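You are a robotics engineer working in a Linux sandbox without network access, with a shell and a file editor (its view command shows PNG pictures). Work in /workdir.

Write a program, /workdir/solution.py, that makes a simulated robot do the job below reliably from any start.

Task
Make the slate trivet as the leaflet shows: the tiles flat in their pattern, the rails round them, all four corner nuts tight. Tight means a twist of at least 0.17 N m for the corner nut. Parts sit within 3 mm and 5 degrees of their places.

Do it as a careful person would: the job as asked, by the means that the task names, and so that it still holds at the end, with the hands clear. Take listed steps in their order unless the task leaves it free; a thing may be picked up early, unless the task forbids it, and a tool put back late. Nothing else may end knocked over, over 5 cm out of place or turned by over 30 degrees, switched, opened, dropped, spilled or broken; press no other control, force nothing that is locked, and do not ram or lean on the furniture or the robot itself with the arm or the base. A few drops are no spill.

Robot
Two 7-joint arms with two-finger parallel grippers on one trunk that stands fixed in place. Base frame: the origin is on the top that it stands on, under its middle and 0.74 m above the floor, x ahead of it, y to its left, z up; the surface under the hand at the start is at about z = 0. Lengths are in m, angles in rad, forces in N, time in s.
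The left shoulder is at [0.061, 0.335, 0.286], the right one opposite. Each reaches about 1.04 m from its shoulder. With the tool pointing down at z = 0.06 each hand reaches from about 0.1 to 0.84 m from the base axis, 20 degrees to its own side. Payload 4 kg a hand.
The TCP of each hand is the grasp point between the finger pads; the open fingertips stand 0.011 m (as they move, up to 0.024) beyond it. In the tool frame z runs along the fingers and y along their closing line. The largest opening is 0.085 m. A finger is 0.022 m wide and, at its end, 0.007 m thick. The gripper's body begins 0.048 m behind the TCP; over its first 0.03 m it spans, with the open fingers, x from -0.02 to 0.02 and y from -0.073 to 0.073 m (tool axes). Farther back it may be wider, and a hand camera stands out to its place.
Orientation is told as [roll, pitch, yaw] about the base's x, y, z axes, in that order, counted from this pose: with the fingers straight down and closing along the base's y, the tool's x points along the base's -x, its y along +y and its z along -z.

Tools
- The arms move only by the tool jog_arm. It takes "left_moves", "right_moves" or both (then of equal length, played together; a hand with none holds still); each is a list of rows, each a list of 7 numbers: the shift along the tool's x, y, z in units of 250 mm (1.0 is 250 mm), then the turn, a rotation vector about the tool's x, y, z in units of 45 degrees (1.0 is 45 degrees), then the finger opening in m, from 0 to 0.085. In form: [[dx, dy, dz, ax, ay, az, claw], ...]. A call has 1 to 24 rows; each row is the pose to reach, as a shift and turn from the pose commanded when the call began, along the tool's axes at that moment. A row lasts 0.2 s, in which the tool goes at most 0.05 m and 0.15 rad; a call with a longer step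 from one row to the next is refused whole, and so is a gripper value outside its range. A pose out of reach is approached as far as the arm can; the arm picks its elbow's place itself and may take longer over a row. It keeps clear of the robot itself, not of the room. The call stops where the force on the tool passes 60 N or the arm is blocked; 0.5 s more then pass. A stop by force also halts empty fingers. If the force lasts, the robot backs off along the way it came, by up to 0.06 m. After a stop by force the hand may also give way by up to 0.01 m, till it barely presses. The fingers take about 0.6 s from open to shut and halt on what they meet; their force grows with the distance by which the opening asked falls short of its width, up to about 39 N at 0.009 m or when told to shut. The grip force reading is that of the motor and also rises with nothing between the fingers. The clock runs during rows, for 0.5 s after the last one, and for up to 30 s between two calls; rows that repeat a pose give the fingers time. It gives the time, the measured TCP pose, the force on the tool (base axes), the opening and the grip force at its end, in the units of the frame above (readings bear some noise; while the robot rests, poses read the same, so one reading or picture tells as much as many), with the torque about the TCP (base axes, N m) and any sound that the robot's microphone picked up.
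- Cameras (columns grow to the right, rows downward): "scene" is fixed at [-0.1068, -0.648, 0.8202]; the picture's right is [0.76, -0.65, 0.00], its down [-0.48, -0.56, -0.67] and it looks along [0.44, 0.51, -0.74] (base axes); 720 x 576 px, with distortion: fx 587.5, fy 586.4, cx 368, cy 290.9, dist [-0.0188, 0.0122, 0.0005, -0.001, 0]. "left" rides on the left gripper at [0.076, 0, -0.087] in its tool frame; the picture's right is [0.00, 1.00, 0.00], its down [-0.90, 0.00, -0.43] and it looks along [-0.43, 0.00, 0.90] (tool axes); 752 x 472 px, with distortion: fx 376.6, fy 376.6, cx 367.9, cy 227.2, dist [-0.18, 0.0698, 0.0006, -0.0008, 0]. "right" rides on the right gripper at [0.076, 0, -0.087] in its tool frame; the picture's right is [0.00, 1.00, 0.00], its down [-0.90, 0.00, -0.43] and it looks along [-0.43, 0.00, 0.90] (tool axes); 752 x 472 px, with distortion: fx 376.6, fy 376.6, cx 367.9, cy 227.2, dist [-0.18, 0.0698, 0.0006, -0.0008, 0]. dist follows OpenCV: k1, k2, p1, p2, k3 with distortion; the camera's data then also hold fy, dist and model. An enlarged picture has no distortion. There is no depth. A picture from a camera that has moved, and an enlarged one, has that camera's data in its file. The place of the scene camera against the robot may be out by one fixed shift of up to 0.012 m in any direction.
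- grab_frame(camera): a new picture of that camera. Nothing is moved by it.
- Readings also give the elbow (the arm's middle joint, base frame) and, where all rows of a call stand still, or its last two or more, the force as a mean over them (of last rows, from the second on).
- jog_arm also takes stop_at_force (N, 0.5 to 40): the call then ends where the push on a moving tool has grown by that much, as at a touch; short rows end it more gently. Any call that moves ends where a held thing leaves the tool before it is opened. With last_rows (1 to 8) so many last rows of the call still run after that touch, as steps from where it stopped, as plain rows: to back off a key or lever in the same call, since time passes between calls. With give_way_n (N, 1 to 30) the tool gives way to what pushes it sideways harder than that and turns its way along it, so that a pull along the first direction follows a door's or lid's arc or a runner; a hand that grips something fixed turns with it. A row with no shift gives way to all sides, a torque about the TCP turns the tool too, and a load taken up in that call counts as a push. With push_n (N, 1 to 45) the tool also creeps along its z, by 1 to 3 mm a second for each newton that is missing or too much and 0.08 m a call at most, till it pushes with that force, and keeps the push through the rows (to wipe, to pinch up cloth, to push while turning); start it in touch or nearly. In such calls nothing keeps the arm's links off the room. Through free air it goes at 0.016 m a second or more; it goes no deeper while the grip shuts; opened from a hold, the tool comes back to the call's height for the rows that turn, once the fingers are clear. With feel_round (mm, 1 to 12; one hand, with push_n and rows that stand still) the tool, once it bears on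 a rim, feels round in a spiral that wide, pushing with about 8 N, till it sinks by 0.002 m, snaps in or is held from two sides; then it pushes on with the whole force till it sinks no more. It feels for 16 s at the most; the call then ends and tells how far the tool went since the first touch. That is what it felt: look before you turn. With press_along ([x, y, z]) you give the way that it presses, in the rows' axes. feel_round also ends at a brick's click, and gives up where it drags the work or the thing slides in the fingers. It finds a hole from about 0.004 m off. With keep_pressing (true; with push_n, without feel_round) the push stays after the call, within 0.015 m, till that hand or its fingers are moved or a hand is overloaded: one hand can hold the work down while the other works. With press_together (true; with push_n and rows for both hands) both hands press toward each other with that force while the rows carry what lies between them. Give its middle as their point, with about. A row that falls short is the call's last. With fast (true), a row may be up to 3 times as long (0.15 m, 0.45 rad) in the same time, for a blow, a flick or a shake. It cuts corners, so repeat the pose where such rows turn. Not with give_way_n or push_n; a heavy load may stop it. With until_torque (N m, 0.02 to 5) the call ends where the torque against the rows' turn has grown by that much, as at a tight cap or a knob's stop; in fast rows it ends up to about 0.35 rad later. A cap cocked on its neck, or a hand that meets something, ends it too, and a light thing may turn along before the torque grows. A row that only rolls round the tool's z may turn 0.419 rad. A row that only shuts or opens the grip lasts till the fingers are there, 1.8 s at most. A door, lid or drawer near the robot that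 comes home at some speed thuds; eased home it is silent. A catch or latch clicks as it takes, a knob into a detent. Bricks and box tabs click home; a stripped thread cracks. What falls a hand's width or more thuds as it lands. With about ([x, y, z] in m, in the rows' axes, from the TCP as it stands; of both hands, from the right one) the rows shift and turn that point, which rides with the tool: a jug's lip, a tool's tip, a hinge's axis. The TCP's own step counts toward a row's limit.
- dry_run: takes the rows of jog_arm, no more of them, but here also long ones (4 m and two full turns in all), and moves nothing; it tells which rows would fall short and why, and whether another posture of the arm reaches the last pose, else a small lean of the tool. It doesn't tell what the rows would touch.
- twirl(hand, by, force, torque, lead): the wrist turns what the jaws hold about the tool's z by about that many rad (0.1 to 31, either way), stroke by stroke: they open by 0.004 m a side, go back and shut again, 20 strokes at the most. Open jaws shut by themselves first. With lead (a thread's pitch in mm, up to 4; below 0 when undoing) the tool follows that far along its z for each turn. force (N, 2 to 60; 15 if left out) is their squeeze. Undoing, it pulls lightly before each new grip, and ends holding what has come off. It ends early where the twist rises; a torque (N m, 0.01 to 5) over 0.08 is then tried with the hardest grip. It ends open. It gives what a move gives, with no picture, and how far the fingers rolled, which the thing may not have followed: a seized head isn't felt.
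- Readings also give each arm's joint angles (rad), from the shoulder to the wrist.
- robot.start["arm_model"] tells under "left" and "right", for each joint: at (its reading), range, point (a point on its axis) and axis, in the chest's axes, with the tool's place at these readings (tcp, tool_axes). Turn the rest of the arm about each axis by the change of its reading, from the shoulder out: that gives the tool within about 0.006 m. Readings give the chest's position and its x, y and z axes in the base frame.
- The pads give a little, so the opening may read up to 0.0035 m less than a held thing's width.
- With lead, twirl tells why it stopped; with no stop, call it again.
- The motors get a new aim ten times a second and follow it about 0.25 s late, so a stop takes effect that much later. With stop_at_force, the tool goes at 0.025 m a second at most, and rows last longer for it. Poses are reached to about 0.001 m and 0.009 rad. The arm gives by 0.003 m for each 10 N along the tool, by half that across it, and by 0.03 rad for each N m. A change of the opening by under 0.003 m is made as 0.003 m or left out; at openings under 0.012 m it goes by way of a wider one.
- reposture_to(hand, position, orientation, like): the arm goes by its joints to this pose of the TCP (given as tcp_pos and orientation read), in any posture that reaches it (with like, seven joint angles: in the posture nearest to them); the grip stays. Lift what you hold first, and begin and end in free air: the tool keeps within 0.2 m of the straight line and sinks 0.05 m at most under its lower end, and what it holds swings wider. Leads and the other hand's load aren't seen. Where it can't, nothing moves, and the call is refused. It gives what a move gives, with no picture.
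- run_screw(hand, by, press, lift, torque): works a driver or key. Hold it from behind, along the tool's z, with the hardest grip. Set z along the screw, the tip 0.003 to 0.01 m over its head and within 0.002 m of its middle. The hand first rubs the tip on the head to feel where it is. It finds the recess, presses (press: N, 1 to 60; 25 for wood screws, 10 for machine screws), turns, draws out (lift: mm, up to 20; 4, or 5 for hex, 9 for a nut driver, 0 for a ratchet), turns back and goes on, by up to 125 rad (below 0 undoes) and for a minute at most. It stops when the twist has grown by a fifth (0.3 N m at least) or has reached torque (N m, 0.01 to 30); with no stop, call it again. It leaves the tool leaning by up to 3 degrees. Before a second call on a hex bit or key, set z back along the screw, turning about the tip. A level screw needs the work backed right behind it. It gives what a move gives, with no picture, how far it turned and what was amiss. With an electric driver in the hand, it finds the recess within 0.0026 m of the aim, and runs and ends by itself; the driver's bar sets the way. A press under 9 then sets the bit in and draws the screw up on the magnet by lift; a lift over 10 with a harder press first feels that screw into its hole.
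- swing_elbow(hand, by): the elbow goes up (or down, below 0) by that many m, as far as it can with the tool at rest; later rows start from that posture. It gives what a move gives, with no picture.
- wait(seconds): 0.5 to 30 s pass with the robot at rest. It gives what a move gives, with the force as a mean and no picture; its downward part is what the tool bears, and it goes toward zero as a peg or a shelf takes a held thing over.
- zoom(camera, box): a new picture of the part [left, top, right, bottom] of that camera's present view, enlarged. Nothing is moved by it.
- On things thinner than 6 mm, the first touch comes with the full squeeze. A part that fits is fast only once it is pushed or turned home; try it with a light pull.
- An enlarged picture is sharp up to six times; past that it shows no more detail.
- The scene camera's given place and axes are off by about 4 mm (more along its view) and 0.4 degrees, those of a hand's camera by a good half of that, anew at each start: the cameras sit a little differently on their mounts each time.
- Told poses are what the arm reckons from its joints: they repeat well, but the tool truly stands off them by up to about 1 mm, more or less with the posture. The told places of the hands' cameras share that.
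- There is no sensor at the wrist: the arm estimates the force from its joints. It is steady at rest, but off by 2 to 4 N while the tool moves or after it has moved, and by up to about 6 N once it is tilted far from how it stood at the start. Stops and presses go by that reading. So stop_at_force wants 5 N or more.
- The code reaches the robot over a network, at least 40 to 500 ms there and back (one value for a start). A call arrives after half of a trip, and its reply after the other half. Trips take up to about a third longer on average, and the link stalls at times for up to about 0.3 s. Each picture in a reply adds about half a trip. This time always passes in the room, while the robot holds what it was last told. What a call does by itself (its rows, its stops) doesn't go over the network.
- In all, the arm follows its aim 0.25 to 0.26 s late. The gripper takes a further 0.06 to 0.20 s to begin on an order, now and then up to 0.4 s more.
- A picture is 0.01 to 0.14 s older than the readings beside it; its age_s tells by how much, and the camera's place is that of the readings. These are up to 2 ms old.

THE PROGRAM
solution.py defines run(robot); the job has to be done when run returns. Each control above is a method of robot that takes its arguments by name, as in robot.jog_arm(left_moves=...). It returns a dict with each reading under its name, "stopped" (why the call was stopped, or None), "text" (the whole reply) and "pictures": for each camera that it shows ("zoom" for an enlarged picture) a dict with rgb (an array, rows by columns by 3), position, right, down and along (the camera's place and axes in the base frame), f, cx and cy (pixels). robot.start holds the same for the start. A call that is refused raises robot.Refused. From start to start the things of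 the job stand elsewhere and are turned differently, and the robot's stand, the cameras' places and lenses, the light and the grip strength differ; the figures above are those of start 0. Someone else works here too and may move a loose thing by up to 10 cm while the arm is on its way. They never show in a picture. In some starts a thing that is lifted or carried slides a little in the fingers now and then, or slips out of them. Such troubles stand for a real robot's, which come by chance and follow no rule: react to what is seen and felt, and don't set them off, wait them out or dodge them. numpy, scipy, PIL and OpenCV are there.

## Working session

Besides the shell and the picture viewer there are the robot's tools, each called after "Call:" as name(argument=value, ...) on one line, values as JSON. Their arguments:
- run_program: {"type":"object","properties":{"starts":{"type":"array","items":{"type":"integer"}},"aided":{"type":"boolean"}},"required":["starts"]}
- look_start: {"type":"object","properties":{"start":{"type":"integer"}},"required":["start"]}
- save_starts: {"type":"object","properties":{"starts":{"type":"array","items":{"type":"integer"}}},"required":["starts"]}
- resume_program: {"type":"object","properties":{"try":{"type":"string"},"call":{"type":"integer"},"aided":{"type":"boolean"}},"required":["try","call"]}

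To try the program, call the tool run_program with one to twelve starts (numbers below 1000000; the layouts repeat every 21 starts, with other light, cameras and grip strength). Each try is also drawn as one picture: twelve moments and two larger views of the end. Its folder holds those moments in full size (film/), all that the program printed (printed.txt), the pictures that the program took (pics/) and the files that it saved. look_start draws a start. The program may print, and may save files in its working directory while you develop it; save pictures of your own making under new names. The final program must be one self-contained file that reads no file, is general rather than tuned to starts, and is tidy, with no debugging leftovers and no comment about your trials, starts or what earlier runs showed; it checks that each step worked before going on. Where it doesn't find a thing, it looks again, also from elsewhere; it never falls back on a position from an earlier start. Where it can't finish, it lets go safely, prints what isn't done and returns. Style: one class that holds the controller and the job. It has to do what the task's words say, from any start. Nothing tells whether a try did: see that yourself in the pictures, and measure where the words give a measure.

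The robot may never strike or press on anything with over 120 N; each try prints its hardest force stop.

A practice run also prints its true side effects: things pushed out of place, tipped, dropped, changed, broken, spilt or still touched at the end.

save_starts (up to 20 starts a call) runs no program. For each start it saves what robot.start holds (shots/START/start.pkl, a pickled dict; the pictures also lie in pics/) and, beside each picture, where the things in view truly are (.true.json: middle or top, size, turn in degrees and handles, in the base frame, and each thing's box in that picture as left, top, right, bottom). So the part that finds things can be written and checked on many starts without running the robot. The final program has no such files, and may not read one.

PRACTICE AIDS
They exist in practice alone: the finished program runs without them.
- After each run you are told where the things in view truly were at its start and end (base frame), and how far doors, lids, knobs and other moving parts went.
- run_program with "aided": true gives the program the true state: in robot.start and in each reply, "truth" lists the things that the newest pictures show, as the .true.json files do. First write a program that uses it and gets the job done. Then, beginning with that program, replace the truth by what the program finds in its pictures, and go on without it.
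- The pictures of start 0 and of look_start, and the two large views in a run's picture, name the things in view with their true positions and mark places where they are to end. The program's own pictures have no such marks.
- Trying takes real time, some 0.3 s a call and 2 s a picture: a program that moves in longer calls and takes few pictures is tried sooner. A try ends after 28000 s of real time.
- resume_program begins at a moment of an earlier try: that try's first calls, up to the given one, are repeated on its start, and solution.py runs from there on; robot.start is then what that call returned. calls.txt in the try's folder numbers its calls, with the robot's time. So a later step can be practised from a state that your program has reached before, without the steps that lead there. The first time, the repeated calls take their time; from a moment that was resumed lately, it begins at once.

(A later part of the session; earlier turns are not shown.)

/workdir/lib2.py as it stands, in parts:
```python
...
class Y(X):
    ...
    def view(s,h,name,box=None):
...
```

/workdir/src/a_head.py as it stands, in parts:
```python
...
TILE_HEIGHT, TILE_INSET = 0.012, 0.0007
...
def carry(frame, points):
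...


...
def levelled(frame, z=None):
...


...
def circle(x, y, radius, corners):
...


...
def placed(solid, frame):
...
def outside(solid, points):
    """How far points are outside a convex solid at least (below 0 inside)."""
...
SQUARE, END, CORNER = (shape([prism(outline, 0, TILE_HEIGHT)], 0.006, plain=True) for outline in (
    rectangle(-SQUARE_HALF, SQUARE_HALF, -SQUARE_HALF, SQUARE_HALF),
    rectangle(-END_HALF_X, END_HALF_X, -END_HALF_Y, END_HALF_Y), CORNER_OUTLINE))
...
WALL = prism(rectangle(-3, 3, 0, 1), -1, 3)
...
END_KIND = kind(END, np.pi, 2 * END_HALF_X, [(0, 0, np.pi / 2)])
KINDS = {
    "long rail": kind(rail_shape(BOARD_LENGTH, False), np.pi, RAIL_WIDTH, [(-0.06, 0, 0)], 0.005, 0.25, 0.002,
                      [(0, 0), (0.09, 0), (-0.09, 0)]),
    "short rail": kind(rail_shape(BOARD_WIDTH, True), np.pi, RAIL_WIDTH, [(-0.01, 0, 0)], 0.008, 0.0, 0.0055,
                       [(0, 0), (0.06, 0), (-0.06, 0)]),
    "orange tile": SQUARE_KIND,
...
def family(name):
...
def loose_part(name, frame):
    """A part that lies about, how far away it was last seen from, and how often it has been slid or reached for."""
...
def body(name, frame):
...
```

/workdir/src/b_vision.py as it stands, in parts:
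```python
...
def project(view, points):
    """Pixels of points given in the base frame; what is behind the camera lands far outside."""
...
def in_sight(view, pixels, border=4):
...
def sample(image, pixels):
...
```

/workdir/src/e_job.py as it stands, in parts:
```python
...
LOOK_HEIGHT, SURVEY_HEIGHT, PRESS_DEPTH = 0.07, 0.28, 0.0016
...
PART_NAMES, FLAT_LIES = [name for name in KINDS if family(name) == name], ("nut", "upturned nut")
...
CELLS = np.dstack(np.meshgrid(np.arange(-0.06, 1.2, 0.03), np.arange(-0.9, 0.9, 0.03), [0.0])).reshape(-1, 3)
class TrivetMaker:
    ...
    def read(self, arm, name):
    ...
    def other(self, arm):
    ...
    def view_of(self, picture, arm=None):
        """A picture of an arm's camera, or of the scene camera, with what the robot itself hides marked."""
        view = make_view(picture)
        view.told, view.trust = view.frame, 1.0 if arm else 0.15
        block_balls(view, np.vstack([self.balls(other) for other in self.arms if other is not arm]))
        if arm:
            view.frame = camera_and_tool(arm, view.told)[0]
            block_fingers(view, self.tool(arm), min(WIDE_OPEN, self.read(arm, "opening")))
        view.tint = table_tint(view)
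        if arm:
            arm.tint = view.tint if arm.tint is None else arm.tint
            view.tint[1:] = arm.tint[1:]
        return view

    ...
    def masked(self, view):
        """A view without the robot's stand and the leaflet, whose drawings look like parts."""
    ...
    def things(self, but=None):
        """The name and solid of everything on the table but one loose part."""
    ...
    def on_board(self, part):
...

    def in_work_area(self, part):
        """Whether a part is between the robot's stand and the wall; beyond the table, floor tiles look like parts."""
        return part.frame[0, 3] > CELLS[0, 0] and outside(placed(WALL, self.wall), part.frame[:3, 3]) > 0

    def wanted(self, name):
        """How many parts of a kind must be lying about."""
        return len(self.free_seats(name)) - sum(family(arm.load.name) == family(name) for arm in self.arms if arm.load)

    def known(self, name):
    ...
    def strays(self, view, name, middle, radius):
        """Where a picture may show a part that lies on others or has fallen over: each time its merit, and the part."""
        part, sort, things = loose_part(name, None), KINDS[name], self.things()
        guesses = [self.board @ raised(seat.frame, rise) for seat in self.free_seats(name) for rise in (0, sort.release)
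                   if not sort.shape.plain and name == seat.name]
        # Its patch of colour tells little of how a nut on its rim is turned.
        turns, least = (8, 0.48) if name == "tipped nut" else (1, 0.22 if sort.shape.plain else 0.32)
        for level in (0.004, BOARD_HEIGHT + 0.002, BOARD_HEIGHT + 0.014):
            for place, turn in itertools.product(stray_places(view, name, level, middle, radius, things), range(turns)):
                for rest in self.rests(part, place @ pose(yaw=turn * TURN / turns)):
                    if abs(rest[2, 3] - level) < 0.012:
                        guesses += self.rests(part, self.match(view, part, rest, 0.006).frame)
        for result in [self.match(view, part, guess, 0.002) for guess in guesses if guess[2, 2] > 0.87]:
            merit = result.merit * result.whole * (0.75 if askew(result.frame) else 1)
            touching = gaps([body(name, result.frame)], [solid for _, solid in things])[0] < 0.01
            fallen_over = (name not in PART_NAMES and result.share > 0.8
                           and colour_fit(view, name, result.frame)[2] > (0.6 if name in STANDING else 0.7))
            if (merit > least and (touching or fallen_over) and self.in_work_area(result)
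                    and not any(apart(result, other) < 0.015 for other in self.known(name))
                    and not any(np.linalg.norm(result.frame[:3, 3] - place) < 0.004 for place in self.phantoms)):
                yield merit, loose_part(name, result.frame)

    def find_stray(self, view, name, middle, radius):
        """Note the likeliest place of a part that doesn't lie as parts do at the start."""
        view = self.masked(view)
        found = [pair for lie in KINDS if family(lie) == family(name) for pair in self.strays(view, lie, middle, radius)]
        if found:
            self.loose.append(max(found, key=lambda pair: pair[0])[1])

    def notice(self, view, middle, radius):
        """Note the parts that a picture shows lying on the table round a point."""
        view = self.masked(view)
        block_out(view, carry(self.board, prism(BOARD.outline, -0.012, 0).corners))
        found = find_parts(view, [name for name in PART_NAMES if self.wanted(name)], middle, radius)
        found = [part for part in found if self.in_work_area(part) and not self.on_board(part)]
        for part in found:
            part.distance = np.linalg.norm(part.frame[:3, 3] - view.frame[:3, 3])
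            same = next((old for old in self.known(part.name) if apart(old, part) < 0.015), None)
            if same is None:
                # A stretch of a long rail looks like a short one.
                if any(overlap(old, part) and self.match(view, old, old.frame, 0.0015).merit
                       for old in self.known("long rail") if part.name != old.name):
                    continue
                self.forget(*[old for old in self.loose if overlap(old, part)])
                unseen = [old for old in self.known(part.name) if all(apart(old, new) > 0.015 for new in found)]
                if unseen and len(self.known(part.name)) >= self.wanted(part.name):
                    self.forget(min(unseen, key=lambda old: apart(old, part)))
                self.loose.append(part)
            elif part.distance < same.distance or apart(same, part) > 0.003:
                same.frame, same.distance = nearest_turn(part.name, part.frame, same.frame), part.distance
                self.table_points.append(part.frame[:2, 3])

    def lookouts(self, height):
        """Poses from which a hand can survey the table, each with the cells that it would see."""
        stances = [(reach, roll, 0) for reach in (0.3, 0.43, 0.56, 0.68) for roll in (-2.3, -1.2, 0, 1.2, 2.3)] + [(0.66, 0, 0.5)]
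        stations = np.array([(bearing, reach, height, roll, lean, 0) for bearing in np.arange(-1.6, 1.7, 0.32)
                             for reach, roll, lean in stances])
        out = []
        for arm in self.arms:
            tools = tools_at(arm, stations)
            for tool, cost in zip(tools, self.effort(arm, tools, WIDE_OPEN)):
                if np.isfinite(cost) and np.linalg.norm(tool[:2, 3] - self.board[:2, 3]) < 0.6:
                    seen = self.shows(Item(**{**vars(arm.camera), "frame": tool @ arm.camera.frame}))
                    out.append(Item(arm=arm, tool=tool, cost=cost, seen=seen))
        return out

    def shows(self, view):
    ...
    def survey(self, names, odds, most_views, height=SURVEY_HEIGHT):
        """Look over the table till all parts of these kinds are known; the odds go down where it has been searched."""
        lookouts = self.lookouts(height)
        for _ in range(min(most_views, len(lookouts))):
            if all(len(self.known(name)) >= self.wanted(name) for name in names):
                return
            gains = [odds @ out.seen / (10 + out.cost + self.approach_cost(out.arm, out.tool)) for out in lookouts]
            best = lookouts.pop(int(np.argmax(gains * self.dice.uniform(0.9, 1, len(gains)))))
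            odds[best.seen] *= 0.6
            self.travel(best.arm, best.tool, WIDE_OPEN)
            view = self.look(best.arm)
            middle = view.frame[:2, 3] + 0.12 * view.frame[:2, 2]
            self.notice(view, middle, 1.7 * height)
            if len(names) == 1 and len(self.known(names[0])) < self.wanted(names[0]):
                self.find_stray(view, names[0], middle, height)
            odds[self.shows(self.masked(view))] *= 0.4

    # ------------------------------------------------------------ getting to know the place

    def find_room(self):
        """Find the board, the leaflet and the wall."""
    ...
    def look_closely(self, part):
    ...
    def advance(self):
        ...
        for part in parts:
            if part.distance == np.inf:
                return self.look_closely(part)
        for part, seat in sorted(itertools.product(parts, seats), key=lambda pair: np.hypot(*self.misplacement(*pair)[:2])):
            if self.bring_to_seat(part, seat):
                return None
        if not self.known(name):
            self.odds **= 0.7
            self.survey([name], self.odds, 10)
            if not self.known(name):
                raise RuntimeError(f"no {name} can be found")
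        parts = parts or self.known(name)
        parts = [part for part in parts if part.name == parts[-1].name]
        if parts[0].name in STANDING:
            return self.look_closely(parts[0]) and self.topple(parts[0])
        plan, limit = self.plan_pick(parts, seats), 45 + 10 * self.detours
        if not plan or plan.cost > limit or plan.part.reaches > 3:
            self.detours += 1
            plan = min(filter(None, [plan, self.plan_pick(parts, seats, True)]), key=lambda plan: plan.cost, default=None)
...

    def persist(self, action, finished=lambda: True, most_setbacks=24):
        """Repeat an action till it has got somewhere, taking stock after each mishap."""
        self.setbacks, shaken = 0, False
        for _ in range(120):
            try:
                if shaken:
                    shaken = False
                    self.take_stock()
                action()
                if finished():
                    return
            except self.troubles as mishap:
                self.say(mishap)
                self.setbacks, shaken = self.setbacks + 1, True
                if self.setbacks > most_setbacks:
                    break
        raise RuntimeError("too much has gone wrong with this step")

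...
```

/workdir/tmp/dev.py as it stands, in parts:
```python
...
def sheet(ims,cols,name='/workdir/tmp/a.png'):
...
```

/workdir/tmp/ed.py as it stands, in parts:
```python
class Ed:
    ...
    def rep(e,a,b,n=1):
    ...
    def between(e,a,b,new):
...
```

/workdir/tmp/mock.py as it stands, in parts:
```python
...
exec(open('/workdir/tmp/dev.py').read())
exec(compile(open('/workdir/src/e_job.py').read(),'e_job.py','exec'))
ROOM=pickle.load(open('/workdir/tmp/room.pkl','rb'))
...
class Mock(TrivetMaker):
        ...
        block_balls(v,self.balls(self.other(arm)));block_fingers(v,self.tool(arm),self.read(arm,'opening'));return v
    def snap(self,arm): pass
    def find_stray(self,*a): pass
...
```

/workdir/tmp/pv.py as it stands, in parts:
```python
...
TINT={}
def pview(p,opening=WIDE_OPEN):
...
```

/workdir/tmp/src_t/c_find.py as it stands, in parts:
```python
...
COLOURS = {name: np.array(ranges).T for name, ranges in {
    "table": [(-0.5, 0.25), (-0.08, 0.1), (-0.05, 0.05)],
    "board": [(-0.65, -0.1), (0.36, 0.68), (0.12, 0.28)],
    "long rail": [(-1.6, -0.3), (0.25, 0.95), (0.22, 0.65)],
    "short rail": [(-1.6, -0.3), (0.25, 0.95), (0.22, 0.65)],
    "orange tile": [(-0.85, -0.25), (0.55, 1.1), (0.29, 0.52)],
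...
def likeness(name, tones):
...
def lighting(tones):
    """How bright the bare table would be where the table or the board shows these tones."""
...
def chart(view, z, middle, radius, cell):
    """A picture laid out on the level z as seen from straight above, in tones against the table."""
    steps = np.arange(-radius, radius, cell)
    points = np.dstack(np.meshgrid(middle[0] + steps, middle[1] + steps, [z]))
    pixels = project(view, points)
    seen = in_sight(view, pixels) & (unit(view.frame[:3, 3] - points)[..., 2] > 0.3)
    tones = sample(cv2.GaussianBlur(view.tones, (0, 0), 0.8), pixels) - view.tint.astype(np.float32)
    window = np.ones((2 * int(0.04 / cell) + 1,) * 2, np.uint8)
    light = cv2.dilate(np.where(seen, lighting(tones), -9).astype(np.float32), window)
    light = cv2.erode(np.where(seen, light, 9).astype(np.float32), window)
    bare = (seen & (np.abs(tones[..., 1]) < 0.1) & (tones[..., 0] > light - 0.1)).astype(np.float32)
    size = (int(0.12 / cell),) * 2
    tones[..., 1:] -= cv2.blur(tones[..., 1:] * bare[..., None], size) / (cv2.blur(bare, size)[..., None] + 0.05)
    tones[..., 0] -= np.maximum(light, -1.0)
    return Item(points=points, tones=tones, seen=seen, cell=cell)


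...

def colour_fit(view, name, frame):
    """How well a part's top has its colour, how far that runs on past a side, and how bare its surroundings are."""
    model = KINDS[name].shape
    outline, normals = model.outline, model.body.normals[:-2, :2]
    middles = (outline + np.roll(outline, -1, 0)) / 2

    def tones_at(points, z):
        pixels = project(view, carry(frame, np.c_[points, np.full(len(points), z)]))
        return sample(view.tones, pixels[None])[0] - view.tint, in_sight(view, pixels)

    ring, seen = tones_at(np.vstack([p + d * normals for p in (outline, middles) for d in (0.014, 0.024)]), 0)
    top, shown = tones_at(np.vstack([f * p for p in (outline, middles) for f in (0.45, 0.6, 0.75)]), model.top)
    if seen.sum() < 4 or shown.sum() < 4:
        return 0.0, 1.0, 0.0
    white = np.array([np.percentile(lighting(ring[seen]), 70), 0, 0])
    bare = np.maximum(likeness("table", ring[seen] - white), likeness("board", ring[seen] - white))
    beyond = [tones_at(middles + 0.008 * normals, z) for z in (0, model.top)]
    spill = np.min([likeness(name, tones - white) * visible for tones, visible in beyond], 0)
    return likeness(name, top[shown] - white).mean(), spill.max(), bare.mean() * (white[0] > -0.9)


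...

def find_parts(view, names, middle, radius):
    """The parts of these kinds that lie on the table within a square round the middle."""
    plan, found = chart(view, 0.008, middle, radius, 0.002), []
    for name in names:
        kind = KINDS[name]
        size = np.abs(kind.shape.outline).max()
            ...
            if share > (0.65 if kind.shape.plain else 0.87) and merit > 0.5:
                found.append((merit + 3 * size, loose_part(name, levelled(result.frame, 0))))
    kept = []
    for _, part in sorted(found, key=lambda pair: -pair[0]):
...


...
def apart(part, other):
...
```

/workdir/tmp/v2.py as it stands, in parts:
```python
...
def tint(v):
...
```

```bash
cd /workdir && cat tmp/dev.py | head -40; cat tmp/ed.py; cat tmp/devrun.py
```

```text
import sys,pickle,json,time,glob,os
from PIL import Image
SRC=os.environ.get('SRC','/workdir/src')
for f in sorted(glob.glob(SRC+'/[a-d]_*.py')): exec(compile(open(f).read(),f,'exec'))
np.set_printoptions(precision=4,suppress=True,linewidth=200)
_mv=make_view
def make_view(p):
    v=_mv(p);v.rgb=np.asarray(p['rgb'],np.float32);return v
def ld(run,n): return pickle.load(open(f'/workdir/runs/{run}/{n}.pkl','rb'))
def tool_of(d,h):
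    T=np.eye(4);T[:3,:3]=Rotation.from_euler('xyz',d[h+'_orientation']).as_matrix();T=T@TOOL_DOWN;T[:3,3]=d[h+'_tcp_pos'];return T
MOUNT0=np.eye(4);MOUNT0[:3,:3]=Rotation.from_matrix(np.array([[0,1,0],[-.9026,0,-.4305],[-.4305,0,.9026]]).T).as_matrix();MOUNT0[:3,3]=[.076,0,-.087]
def hview(p,mount=MOUNT0,h=None):
    h=h or p.get('hand','left');T=tool_of(p['state'],h);v=make_view(p,T@mount);block_fingers(v,T,p['state'][h+'_opening']);v.tool=T;return v
def draw(view,fits,k=2,crop=None):
    im=view.rgb.copy();im[view.blocked>0]=im[view.blocked>0]*.7+[0,0,70]
    im=cv2.resize(im.clip(0,255).astype(np.uint8),None,fx=k,fy=k,interpolation=cv2.INTER_CUBIC)
    for r in fits:
        if not hasattr(r,'edges'): continue
        for e,g,o in zip(r.edges,r.good,r.outline):
            a,b=(project(view,carry(r.frame,[e[:3]-e[3:6]*e[6]*.6,e[:3]+e[3:6]*e[6]*.6]))+.5)*k-.5
            cv2.line(im,tuple((a*16).round().astype(int)),tuple((b*16).round().astype(int)),((0,255,0) if o else (0,200,255)) if g else (255,0,0),1,cv2.LINE_AA,4)
    if crop is not None: im=im[crop[1]*k:crop[3]*k,crop[0]*k:crop[2]*k]
    return im
def sheet(ims,cols,name='/workdir/tmp/a.png'):
    H=max(i.shape[0] for i in ims);W=max(i.shape[1] for i in ims)
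    ims=[np.pad(i,((0,H-i.shape[0]),(0,W-i.shape[1]),(0,0))) for i in ims]
    while len(ims)%cols: ims.append(ims[0]*0)
    Image.fromarray(np.vstack([np.hstack(ims[i:i+cols]) for i in range(0,len(ims),cols)])).save(name)
def show(T): 
    s=unscrew(T);return '[%.1f %.1f %.1f | %.2f %.2f %.2f]'%(*(s[:3]*1000),*np.degrees(Rotation.from_matrix(T[:3,:3]).as_euler('xyz')))
def tpose(t):
    T=pose(*t['centre'][:2],t['foot_top_z'][0],np.radians(t['yaw']))
    if 'board' in t['name']: return raised(T,BOARD_HEIGHT)
    if 'beige' in t['name']: c=CORNER_MIDDLE-(CORNER_LEG-CORNER_CLIP)/2;return T@pose(c,c)
    return T
def tkind(t):
    w=t['name'].split();return t['name'] if 'rail' in t['name'] else 'nut' if 'nut' in w else w[0]+' '+w[-1]
def start(s): return pickle.load(open(f'/workdir/shots/{s}/start.pkl','rb'))
def truth(s):

class Ed:
    def __init__(e,f): e.f='/workdir/'+f;e.s=open(e.f).read()
    def __enter__(e): return e
    def __exit__(e,t,*a):
        if t is None: open(e.f,'w').write(e.s)
    def rep(e,a,b,n=1):
        assert e.s.count(a)>=1 and (n==0 or e.s.count(a)==n),(a,e.s.count(a))
        e.s=e.s.replace(a,b)
    def between(e,a,b,new):
        i=e.s.index(a);j=e.s.index(b,i);e.s=e.s[:i]+new+e.s[j:]
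import pickle, os, json, time, traceback


class Dev(TrivetMaker):
    count = 0
    detours = 0

    def call(self, control, **arguments):
        self.count += 1
        reply = super().call(control, **arguments)
        slim = {k: v for k, v in reply.items() if k != "pictures"}
        slim["pictures"] = {c: {k: v for k, v in p.items() if k != "rgb"} for c, p in reply.get("pictures", {}).items()}
        with open("replies.pkl", "ab") as f:
            pickle.dump((self.count, control, arguments, slim), f)
        return reply

    def say(self, text):
        super().say(f"[{self.count}] {text}")

    def checkpoint(self):
        state = {k: v for k, v in vars(self).items() if k not in ("robot", "find_room", "prepare", "troubles")}
        state["readings"] = {k: v for k, v in self.readings.items() if k not in ("pictures", "truth")}
        os.makedirs("state", exist_ok=True)
        pickle.dump(state, open(f"state/{self.count}.pkl", "wb"))

    def advance(self):
        self.checkpoint()
        return super().advance()


def run(robot):
    if "arm_model" in robot.start and robot.start["clock"] < 0.01:
        return Dev(robot).work()
    job = Dev.__new__(Dev)
    vars(job).update(pickle.load(open(open("/workdir/tmp/resume.txt").read().strip(), "rb")))
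    job.robot, job.troubles = robot, (RuntimeError, ValueError, robot.Refused)
    job.readings.update(robot.start)
    for seat, new in zip(job.seats, sum(leaflet_steps(), [])):
        seat.place = new.place
    job.find_room = job.prepare = lambda: None
    job.work()
```

```bash
cd /workdir && python - <<'E'
exec(open('tmp/ed.py').read())
with Ed('src/c_find.py') as e:
    e.between('''    window = np.ones((2 * int(0.04 / cell) + 1,) * 2, np.uint8)''','''    tones[..., 0] -= np.maximum(light, -1.0)''',
'''    window, size = np.ones((2 * int(0.04 / cell) + 1,) * 2, np.uint8), (int(0.12 / cell),) * 2
    # The lamps differ in colour, so the cast is taken out place by place: first roughly, then finely.
    for cast in (0.2, 0.1):
        light = cv2.dilate(np.where(seen, lighting(tones), -9).astype(np.float32), window)
        light = cv2.erode(np.where(seen, light, 9).astype(np.float32), window)
        bare = (seen & (np.abs(tones[..., 1]) < cast) & (lighting(tones) > light - 0.1)).astype(np.float32)
        tones[..., 1:] -= cv2.blur(tones[..., 1:] * bare[..., None], size) / (cv2.blur(bare, size)[..., None] + 0.05)
''')
    e.between('def colour_fit(view, name, frame):','def find_parts(','''def tones_at(view, frame, points, z):
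    """The tones against the table at points on a level of a part's axes, and which of them are seen."""
    pixels = project(view, carry(frame, np.c_[points, np.full(len(points), z)]))
    return sample(view.tones, pixels[None])[0] - view.tint, in_sight(view, pixels)


def corners_and_middles(model):
    return model.outline, (model.outline + np.roll(model.outline, -1, 0)) / 2


def top_tones(view, model, frame):
    points = np.vstack([share * p for p in corners_and_middles(model) for share in (0.45, 0.6, 0.75)])
    tones, seen = tones_at(view, frame, points, model.top)
    return tones[seen]


def surroundings(view, model, frame):
    """The tones seen round a part's foot, and those that the bare table has in the light which falls there."""
    points = np.vstack([p + gap * model.body.normals[:-2, :2] for p in corners_and_middles(model) for gap in (0.014, 0.024)])
    tones, seen = tones_at(view, frame, points, 0)
    level = np.percentile(lighting(tones[seen]), 70) if seen.any() else 0.0
    bare = seen & (np.abs(tones[:, 1]) < 0.22) & (tones[:, 0] > level - 0.15)
    return tones[seen], np.r_[level, np.median(np.vstack([tones[bare, 1:], np.zeros((2, 2))]), 0)]


def colour_fit(view, name, frame):
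    """How well a part's top has its colour, how far that runs on past a side, and how bare its surroundings are."""
    model = KINDS[name].shape
    top, (ring, white) = top_tones(view, model, frame), surroundings(view, model, frame)
    if len(ring) < 4 or len(top) < 4:
        return 0.0, 1.0, 0.0
    bare = np.maximum(likeness("table", ring - white), likeness("board", ring - white))
    beyond = [tones_at(view, frame, corners_and_middles(model)[1] + 0.008 * model.body.normals[:-2, :2], z) for z in (0, model.top)]
    spill = np.min([likeness(name, tones - white) * seen for tones, seen in beyond], 0)
    return likeness(name, top - white).mean(), spill.max(), bare.mean() * (white[0] > -0.9)


def hue_fit(view, name, frame):
    """How much of a part's top has its hue, however bright it is; from close by, colours may look paler."""
    model = KINDS[name].shape
    tones = top_tones(view, model, frame) - surroundings(view, model, frame)[1] * (frame[2, 3] < 0.01)
    tones[:, 0] = COLOURS[family(name)][:, 0].mean()
    return max(likeness(name, tones * (1, gain, gain)).mean() for gain in (1, 1.4)) if len(tones) else 0.0


def grain(brightness, fine, coarse):
    return np.abs(cv2.GaussianBlur(brightness, (0, 0), fine) - cv2.GaussianBlur(brightness, (0, 0), coarse))


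def end_tile_name(view, frame):
    """Which end tile lies there: glare can make a black one look grey, but only the grey ones are mottled."""
    grid = np.dstack(np.meshgrid(np.arange(-0.016, 0.016, 0.0005), np.arange(-0.029, 0.029, 0.0005), [TILE_HEIGHT]))
    top = sample(view.tones, project(view, carry(frame, grid)))[..., 0] - view.tint[0] - surroundings(view, END, frame)[1][0]
    return "grey tile" if np.median(top) + 60 * np.median(grain(top, 3, 6)) > -0.17 else "black tile"


def table_round(view, frame):
    """Whether it is bright and even round a place, as the table is; beside the table, floor tiles look like parts."""
    ring = np.vstack([circle(*frame[:2, 3], radius, 40) for radius in (0.045, 0.06, 0.075)])
    pixels = project(view, np.c_[ring, np.zeros(len(ring))])
    seen, brightness = in_sight(view, pixels), view.tones[..., 0]
    bright, rough = (sample(image, pixels[None])[0][seen] for image in (brightness, grain(brightness, 1.5, 5)))
    return seen.any() and np.percentile(bright, 70) - view.usual_light - 25 * np.percentile(rough, 30) > -0.75


''')
    e.rep('''                found.append((merit + 3 * size, loose_part(name, levelled(result.frame, 0))))
''','''                told = end_tile_name(view, result.frame) if kind is END_KIND else name
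                found.append((merit + 3 * size, loose_part(told if told in names else name, levelled(result.frame, 0))))
''')
E
cat > tmp/ev.py <<'E'
exec(open('/workdir/tmp/pv.py').read())
import collections
H=pickle.load(open('tmp/harvest0.pkl','rb'))+pickle.load(open('tmp/harvest1.pkl','rb'))
G=collections.defaultdict(list)
for o in H: G[o['file']].append(o)
files=[f for i,f in enumerate(sorted(G)) if i%int(sys.argv[2])==0 or '_start112' in f or '_start113' in f or '_start106' in f];out=[]
for f in files:
    v=pview(f);v.usual_light=TINT[(os.path.dirname(f),f.split('_')[-1][:-4])][0]
    P=np.array([o['frame'][:2,3] for o in G[f]]);mid=(P.min(0)+P.max(0))/2;rad=min(0.45,np.ptp(P,axis=0).max()/2+0.17)
    found=find_parts(v,PART_NAMES,mid,rad)
    out.append((f,[(o['name'],o['frame'][:2,3],o['share']) for o in G[f]],[(p.name,p.frame[:2,3],table_round(v,p.frame) if 'table_round' in globals() else True) for p in found]))
pickle.dump(out,open(sys.argv[1],'wb'))
E
export OMP_NUM_THREADS=1 OPENBLAS_NUM_THREADS=1; time (SRC=/workdir/src_bak_039 timeout 570 python tmp/ev.py tmp/ev_old.pkl 6 > tmp/o1.txt 2>&1 & timeout 570 python tmp/ev.py tmp/ev_new.pkl 6 > tmp/o2.txt 2>&1; wait); cat tmp/o1.txt tmp/o2.txt
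```

```text
bash: 17721 Killed                     timeout 570 python tmp/ev.py tmp/ev_new.pkl 6 > tmp/o2.txt 2>&1

real	9m30.147s
user	10m30.335s
sys	0m51.160s
```

```bash
cd /workdir && sed -i 's/^    found=find_parts(v,PART_NAMES,mid,rad)/    found=find_parts(v,PART_NAMES,mid,rad);FITS.clear()/; s/^pickle.dump(out,open(sys.argv\[1\],.wb.))/    if len(out)%20==0 or f==files[-1]: pickle.dump(out,open(sys.argv[1],"wb"))/' tmp/ev.py && sed -i 's/^for f in files:/print(len(files),flush=True)\nfor f in files:/' tmp/ev.py && tail -8 tmp/ev.py && export OMP_NUM_THREADS=1 OPENBLAS_NUM_THREADS=1; (SRC=/workdir/src_bak_039 nohup python tmp/ev.py tmp/ev_old.pkl 6 > tmp/o1.txt 2>&1 &) ; (nohup python tmp/ev.py tmp/ev_new.pkl 6 > tmp/o2.txt 2>&1 &); sleep 60; cat tmp/o1.txt tmp/o2.txt; python -c "
import pickle
for n in ('old','new'): print(len(pickle.load(open(f'tmp/ev_{n}.pkl','rb'))))"
```

```text
files=[f for i,f in enumerate(sorted(G)) if i%int(sys.argv[2])==0 or '_start112' in f or '_start113' in f or '_start106' in f];out=[]
print(len(files),flush=True)
for f in files:
    v=pview(f);v.usual_light=TINT[(os.path.dirname(f),f.split('_')[-1][:-4])][0]
    P=np.array([o['frame'][:2,3] for o in G[f]]);mid=(P.min(0)+P.max(0))/2;rad=min(0.45,np.ptp(P,axis=0).max()/2+0.17)
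    found=find_parts(v,PART_NAMES,mid,rad);FITS.clear()
    out.append((f,[(o['name'],o['frame'][:2,3],o['share']) for o in G[f]],[(p.name,p.frame[:2,3],table_round(v,p.frame) if 'table_round' in globals() else True) for p in found]))
    if len(out)%20==0 or f==files[-1]: pickle.dump(out,open(sys.argv[1],"wb"))
717
717
40
40
```

```bash
cd /workdir && python - <<'E'
exec(open('tmp/ed.py').read())
with Ed('src/e_job.py') as e:
    e.rep('''            view.tint[1:] = arm.tint[1:]
''','''            view.usual_light, view.tint[1:] = arm.tint[0], arm.tint[1:]
''')
    e.between('    def in_work_area(self, part):','    def wanted(','''    def in_work_area(self, view, part):
        """Whether a part is on the table, between the robot's stand and the wall."""
        return (part.frame[0, 3] > CELLS[0, 0] and outside(placed(WALL, self.wall), part.frame[:3, 3]) > 0
                and (self.on_board(part) or table_round(view, part.frame)))

''')
    e.rep('''            if (merit > least and (touching or fallen_over) and self.in_work_area(result)
                    and not any(apart(result, other) < 0.015 for other in self.known(name))
''','''            if (merit > least and (touching or fallen_over) and self.in_work_area(view, result)
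                    and not any(apart(result, other) < 0.02 for other in alike)
''')
    e.rep('''        part, sort, things = loose_part(name, None), KINDS[name], self.things()
''','''        part, sort, things = loose_part(name, None), KINDS[name], self.things()
        alike = [other for other in self.loose if KINDS[family(other.name)] is KINDS[family(name)]]
''')
    e.between('    def find_stray(','    def notice(','''    def find_stray(self, view, name, middle, radius):
        """Look closely at the likeliest place of a part that doesn't lie as parts do at the start, and note it if it is there."""
        view = self.masked(view)
        found = [pair for lie in KINDS if family(lie) == family(name) for pair in self.strays(view, lie, middle, radius)]
        if not found:
            return
        part = max(found, key=lambda pair: pair[0])[1]
        self.loose.append(part)
        try:
            self.look_closely(part)
        except RuntimeError:
            if self.lost is not part:
                raise
            self.lost = None
            self.phantoms.append(part.frame[:3, 3])

''')
    e.rep('if self.in_work_area(part) and not self.on_board(part)]','if not self.on_board(part) and self.in_work_area(view, part)]')
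    e.rep('''        stations = np.array([(bearing, reach, height, roll, lean, 0) for bearing in np.arange(-1.6, 1.7, 0.32)
                             for reach, roll, lean in stances])
''','''        bearings = np.arange(-1.6, 1.7, 0.32) + self.dice.uniform(-0.16, 0.16)
        stations = np.array([(bearing, reach, height, roll, lean, 0) for bearing in bearings for reach, roll, lean in stances])
''')
    e.rep('''            self.notice(view, middle, 1.7 * height)
            if len(names) == 1 and len(self.known(names[0])) < self.wanted(names[0]):
                self.find_stray(view, names[0], middle, height)
            odds[self.shows(self.masked(view))] *= 0.4
''','''            odds[self.shows(self.masked(view))] *= 0.4
            self.notice(view, middle, 1.7 * height)
            if len(names) == 1 and len(self.known(names[0])) < self.wanted(names[0]):
                self.find_stray(view, names[0], middle, height)
''')
    e.rep('''            self.survey([name], self.odds, 10)
            if not self.known(name):
''','''            self.survey([name], self.odds, 10, SURVEY_HEIGHT - 0.04 * (self.setbacks % 3))
            if not self.known(name):
                self.phantoms = []
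''')
    e.rep('most_setbacks=24','most_setbacks=32')
    e.rep('for _ in range(120):\n            try:','for _ in range(160):\n            try:')
E
sed -i 's/^    def snap(self,arm): pass/    def snap(self,arm): pass\n    def in_work_area(self,*a): return True/' tmp/mock.py; sleep 420; python -c "
import pickle
for n in ('old','new'): print(len(pickle.load(open(f'tmp/ev_{n}.pkl','rb'))))"
```

```text
400
400
```

```bash
cd /workdir && cat > tmp/evs.py <<'E'
import pickle,numpy as np,collections,sys
R={n:pickle.load(open(f'tmp/ev_{n}.pkl','rb')) for n in ('old','new')};N=min(map(len,R.values()));print(N)
for n,out in R.items():
    S=collections.defaultdict(lambda:np.zeros(5,int));per=collections.defaultdict(lambda:[0,0]);wrong=[]
    for f,lab,found in out[:N]:
        for name,p,share in lab:
            hit=[q for q in found if np.linalg.norm(q[1]-p)<0.012]
            ok=any(q[0]==name and q[2] for q in hit)
            S[name]+=(1,ok,bool(hit) and not any(q[0]==name for q in hit),any(q[0]==name and not q[2] for q in hit),0)
            if hit and not any(q[0]==name for q in hit): wrong.append((f[-34:],name,hit[0][0],p.round(2)))
            k=(f.split('/')[-3],name,tuple(p.round(1)));per[k][0]+=1;per[k][1]+=ok
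        for q in found:
            if q[2] and not any(np.linalg.norm(q[1]-p)<0.012 for _,p,_ in lab): S[q[0]][4]+=1
    print(n,'labelled found wrongname offtable extra')
    for k,v in sorted(S.items()): print('  ',k,v,'%.3f'%(v[1]/v[0]))
    print('  poor',[(k,v) for k,v in per.items() if v[0]>=4 and v[1]/v[0]<0.4])
    print('  wrong',wrong[:30])
E
while pgrep -f tmp/ev.py >/dev/null; do sleep 5; done; python tmp/evs.py
```

```text
717
old labelled found wrongname offtable extra
   beige tile [249 220   0   0  40] 0.884
   black tile [139 119  14   0  44] 0.856
   green tile [124 123   0   0  11] 0.992
   grey tile [196 188   0   0  22] 0.959
   long rail [68 60  0  0 21] 0.882
   nut [728 681   0   0  40] 0.935
   orange tile [114 106   0   0  11] 0.930
   short rail [154 136   0   0  70] 0.883
  poor [(('031_start47', 'nut', (np.float64(0.4), np.float64(0.1))), [4, 1]), (('039_start112', 'beige tile', (np.float64(0.3), np.float64(0.2))), [14, 0])]
  wrong [('uns/036_start54/pics/373_right.png', 'black tile', 'grey tile', array([ 0.46, -0.54])), ('ns/039_start106/pics/352_right.png', 'black tile', 'grey tile', array([ 0.17, -0.32])), ('ns/039_start106/pics/356_right.png', 'black tile', 'grey tile', array([ 0.17, -0.32])), ('ns/039_start106/pics/360_right.png', 'black tile', 'grey tile', array([ 0.17, -0.32])), ('ns/039_start106/pics/365_right.png', 'black tile', 'grey tile', array([ 0.17, -0.32])), ('ns/039_start106/pics/385_right.png', 'black tile', 'grey tile', array([ 0.17, -0.32])), ('ns/039_start106/pics/405_right.png', 'black tile', 'grey tile', array([ 0.17, -0.32])), ('ns/039_start113/pics/256_right.png', 'black tile', 'grey tile', array([ 0.22, -0.09])), ('ns/039_start113/pics/341_right.png', 'black tile', 'grey tile', array([ 0.27, -0.22])), ('ns/039_start113/pics/345_right.png',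 'black tile', 'grey tile', array([ 0.27, -0.22])), ('ns/039_start113/pics/517_right.png', 'black tile', 'grey tile', array([ 0.27, -0.22])), ('ns/039_start113/pics/521_right.png', 'black tile', 'grey tile', array([ 0.27, -0.22])), ('ns/039_start113/pics/532_right.png', 'black tile', 'grey tile', array([ 0.27, -0.22])), ('ns/039_start113/pics/536_right.png', 'black tile', 'grey tile', array([ 0.27, -0.22]))]
new labelled found wrongname offtable extra
   beige tile [249 244   0   0  53] 0.980
   black tile [139 132   0   2  17] 0.950
   green tile [124 122   0   1  15] 0.984
   grey tile [196 187   0   0  22] 0.954
   long rail [68 58  0  3 18] 0.853
   nut [728 681   0   2  40] 0.935
   orange tile [114 106   0   0  11] 0.930
   short rail [154 119   0  16  63] 0.773
  poor [(('031_start47', 'nut', (np.float64(0.4), np.float64(0.1))), [4, 1])]
  wrong []
```

```bash
cd /workdir && cat > tmp/t12.py <<'E'
exec(open('/workdir/tmp/pv.py').read())
out=pickle.load(open('tmp/ev_new.pkl','rb'));ims=[]
for f,lab,found in out:
    for q in found:
        if not q[2] and any(np.linalg.norm(q[1]-p)<0.012 for _,p,_ in lab):
            v=pview(f);v.usual_light=TINT[(os.path.dirname(f),f.split('_')[-1][:-4])][0]
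            ring=np.vstack([circle(*q[1],r,40) for r in (0.045,0.06,0.075)]);px=project(v,np.c_[ring,np.zeros(120)]);s=in_sight(v,px);b=v.tones[...,0]
            br,ro=(sample(i,px[None])[0][s] for i in (b,grain(b,1.5,5)))
            im=v.rgb.astype(np.uint8).copy()
            for u in px[s]: cv2.circle(im,tuple(u.astype(int)),2,(0,255,0),-1)
            im=cv2.resize(im,(376,236),interpolation=cv2.INTER_AREA)
            cv2.putText(im,'%s %s %.2f %.3f'%(f[-26:-4],q[0][:7],np.percentile(br,70)-v.usual_light,np.percentile(ro,30)),(3,14),0,0.45,(255,0,255));ims.append(im)
sheet(ims[:25],5,'tmp/a.png')
E
python tmp/t12.py
```

```text
(no output)
```

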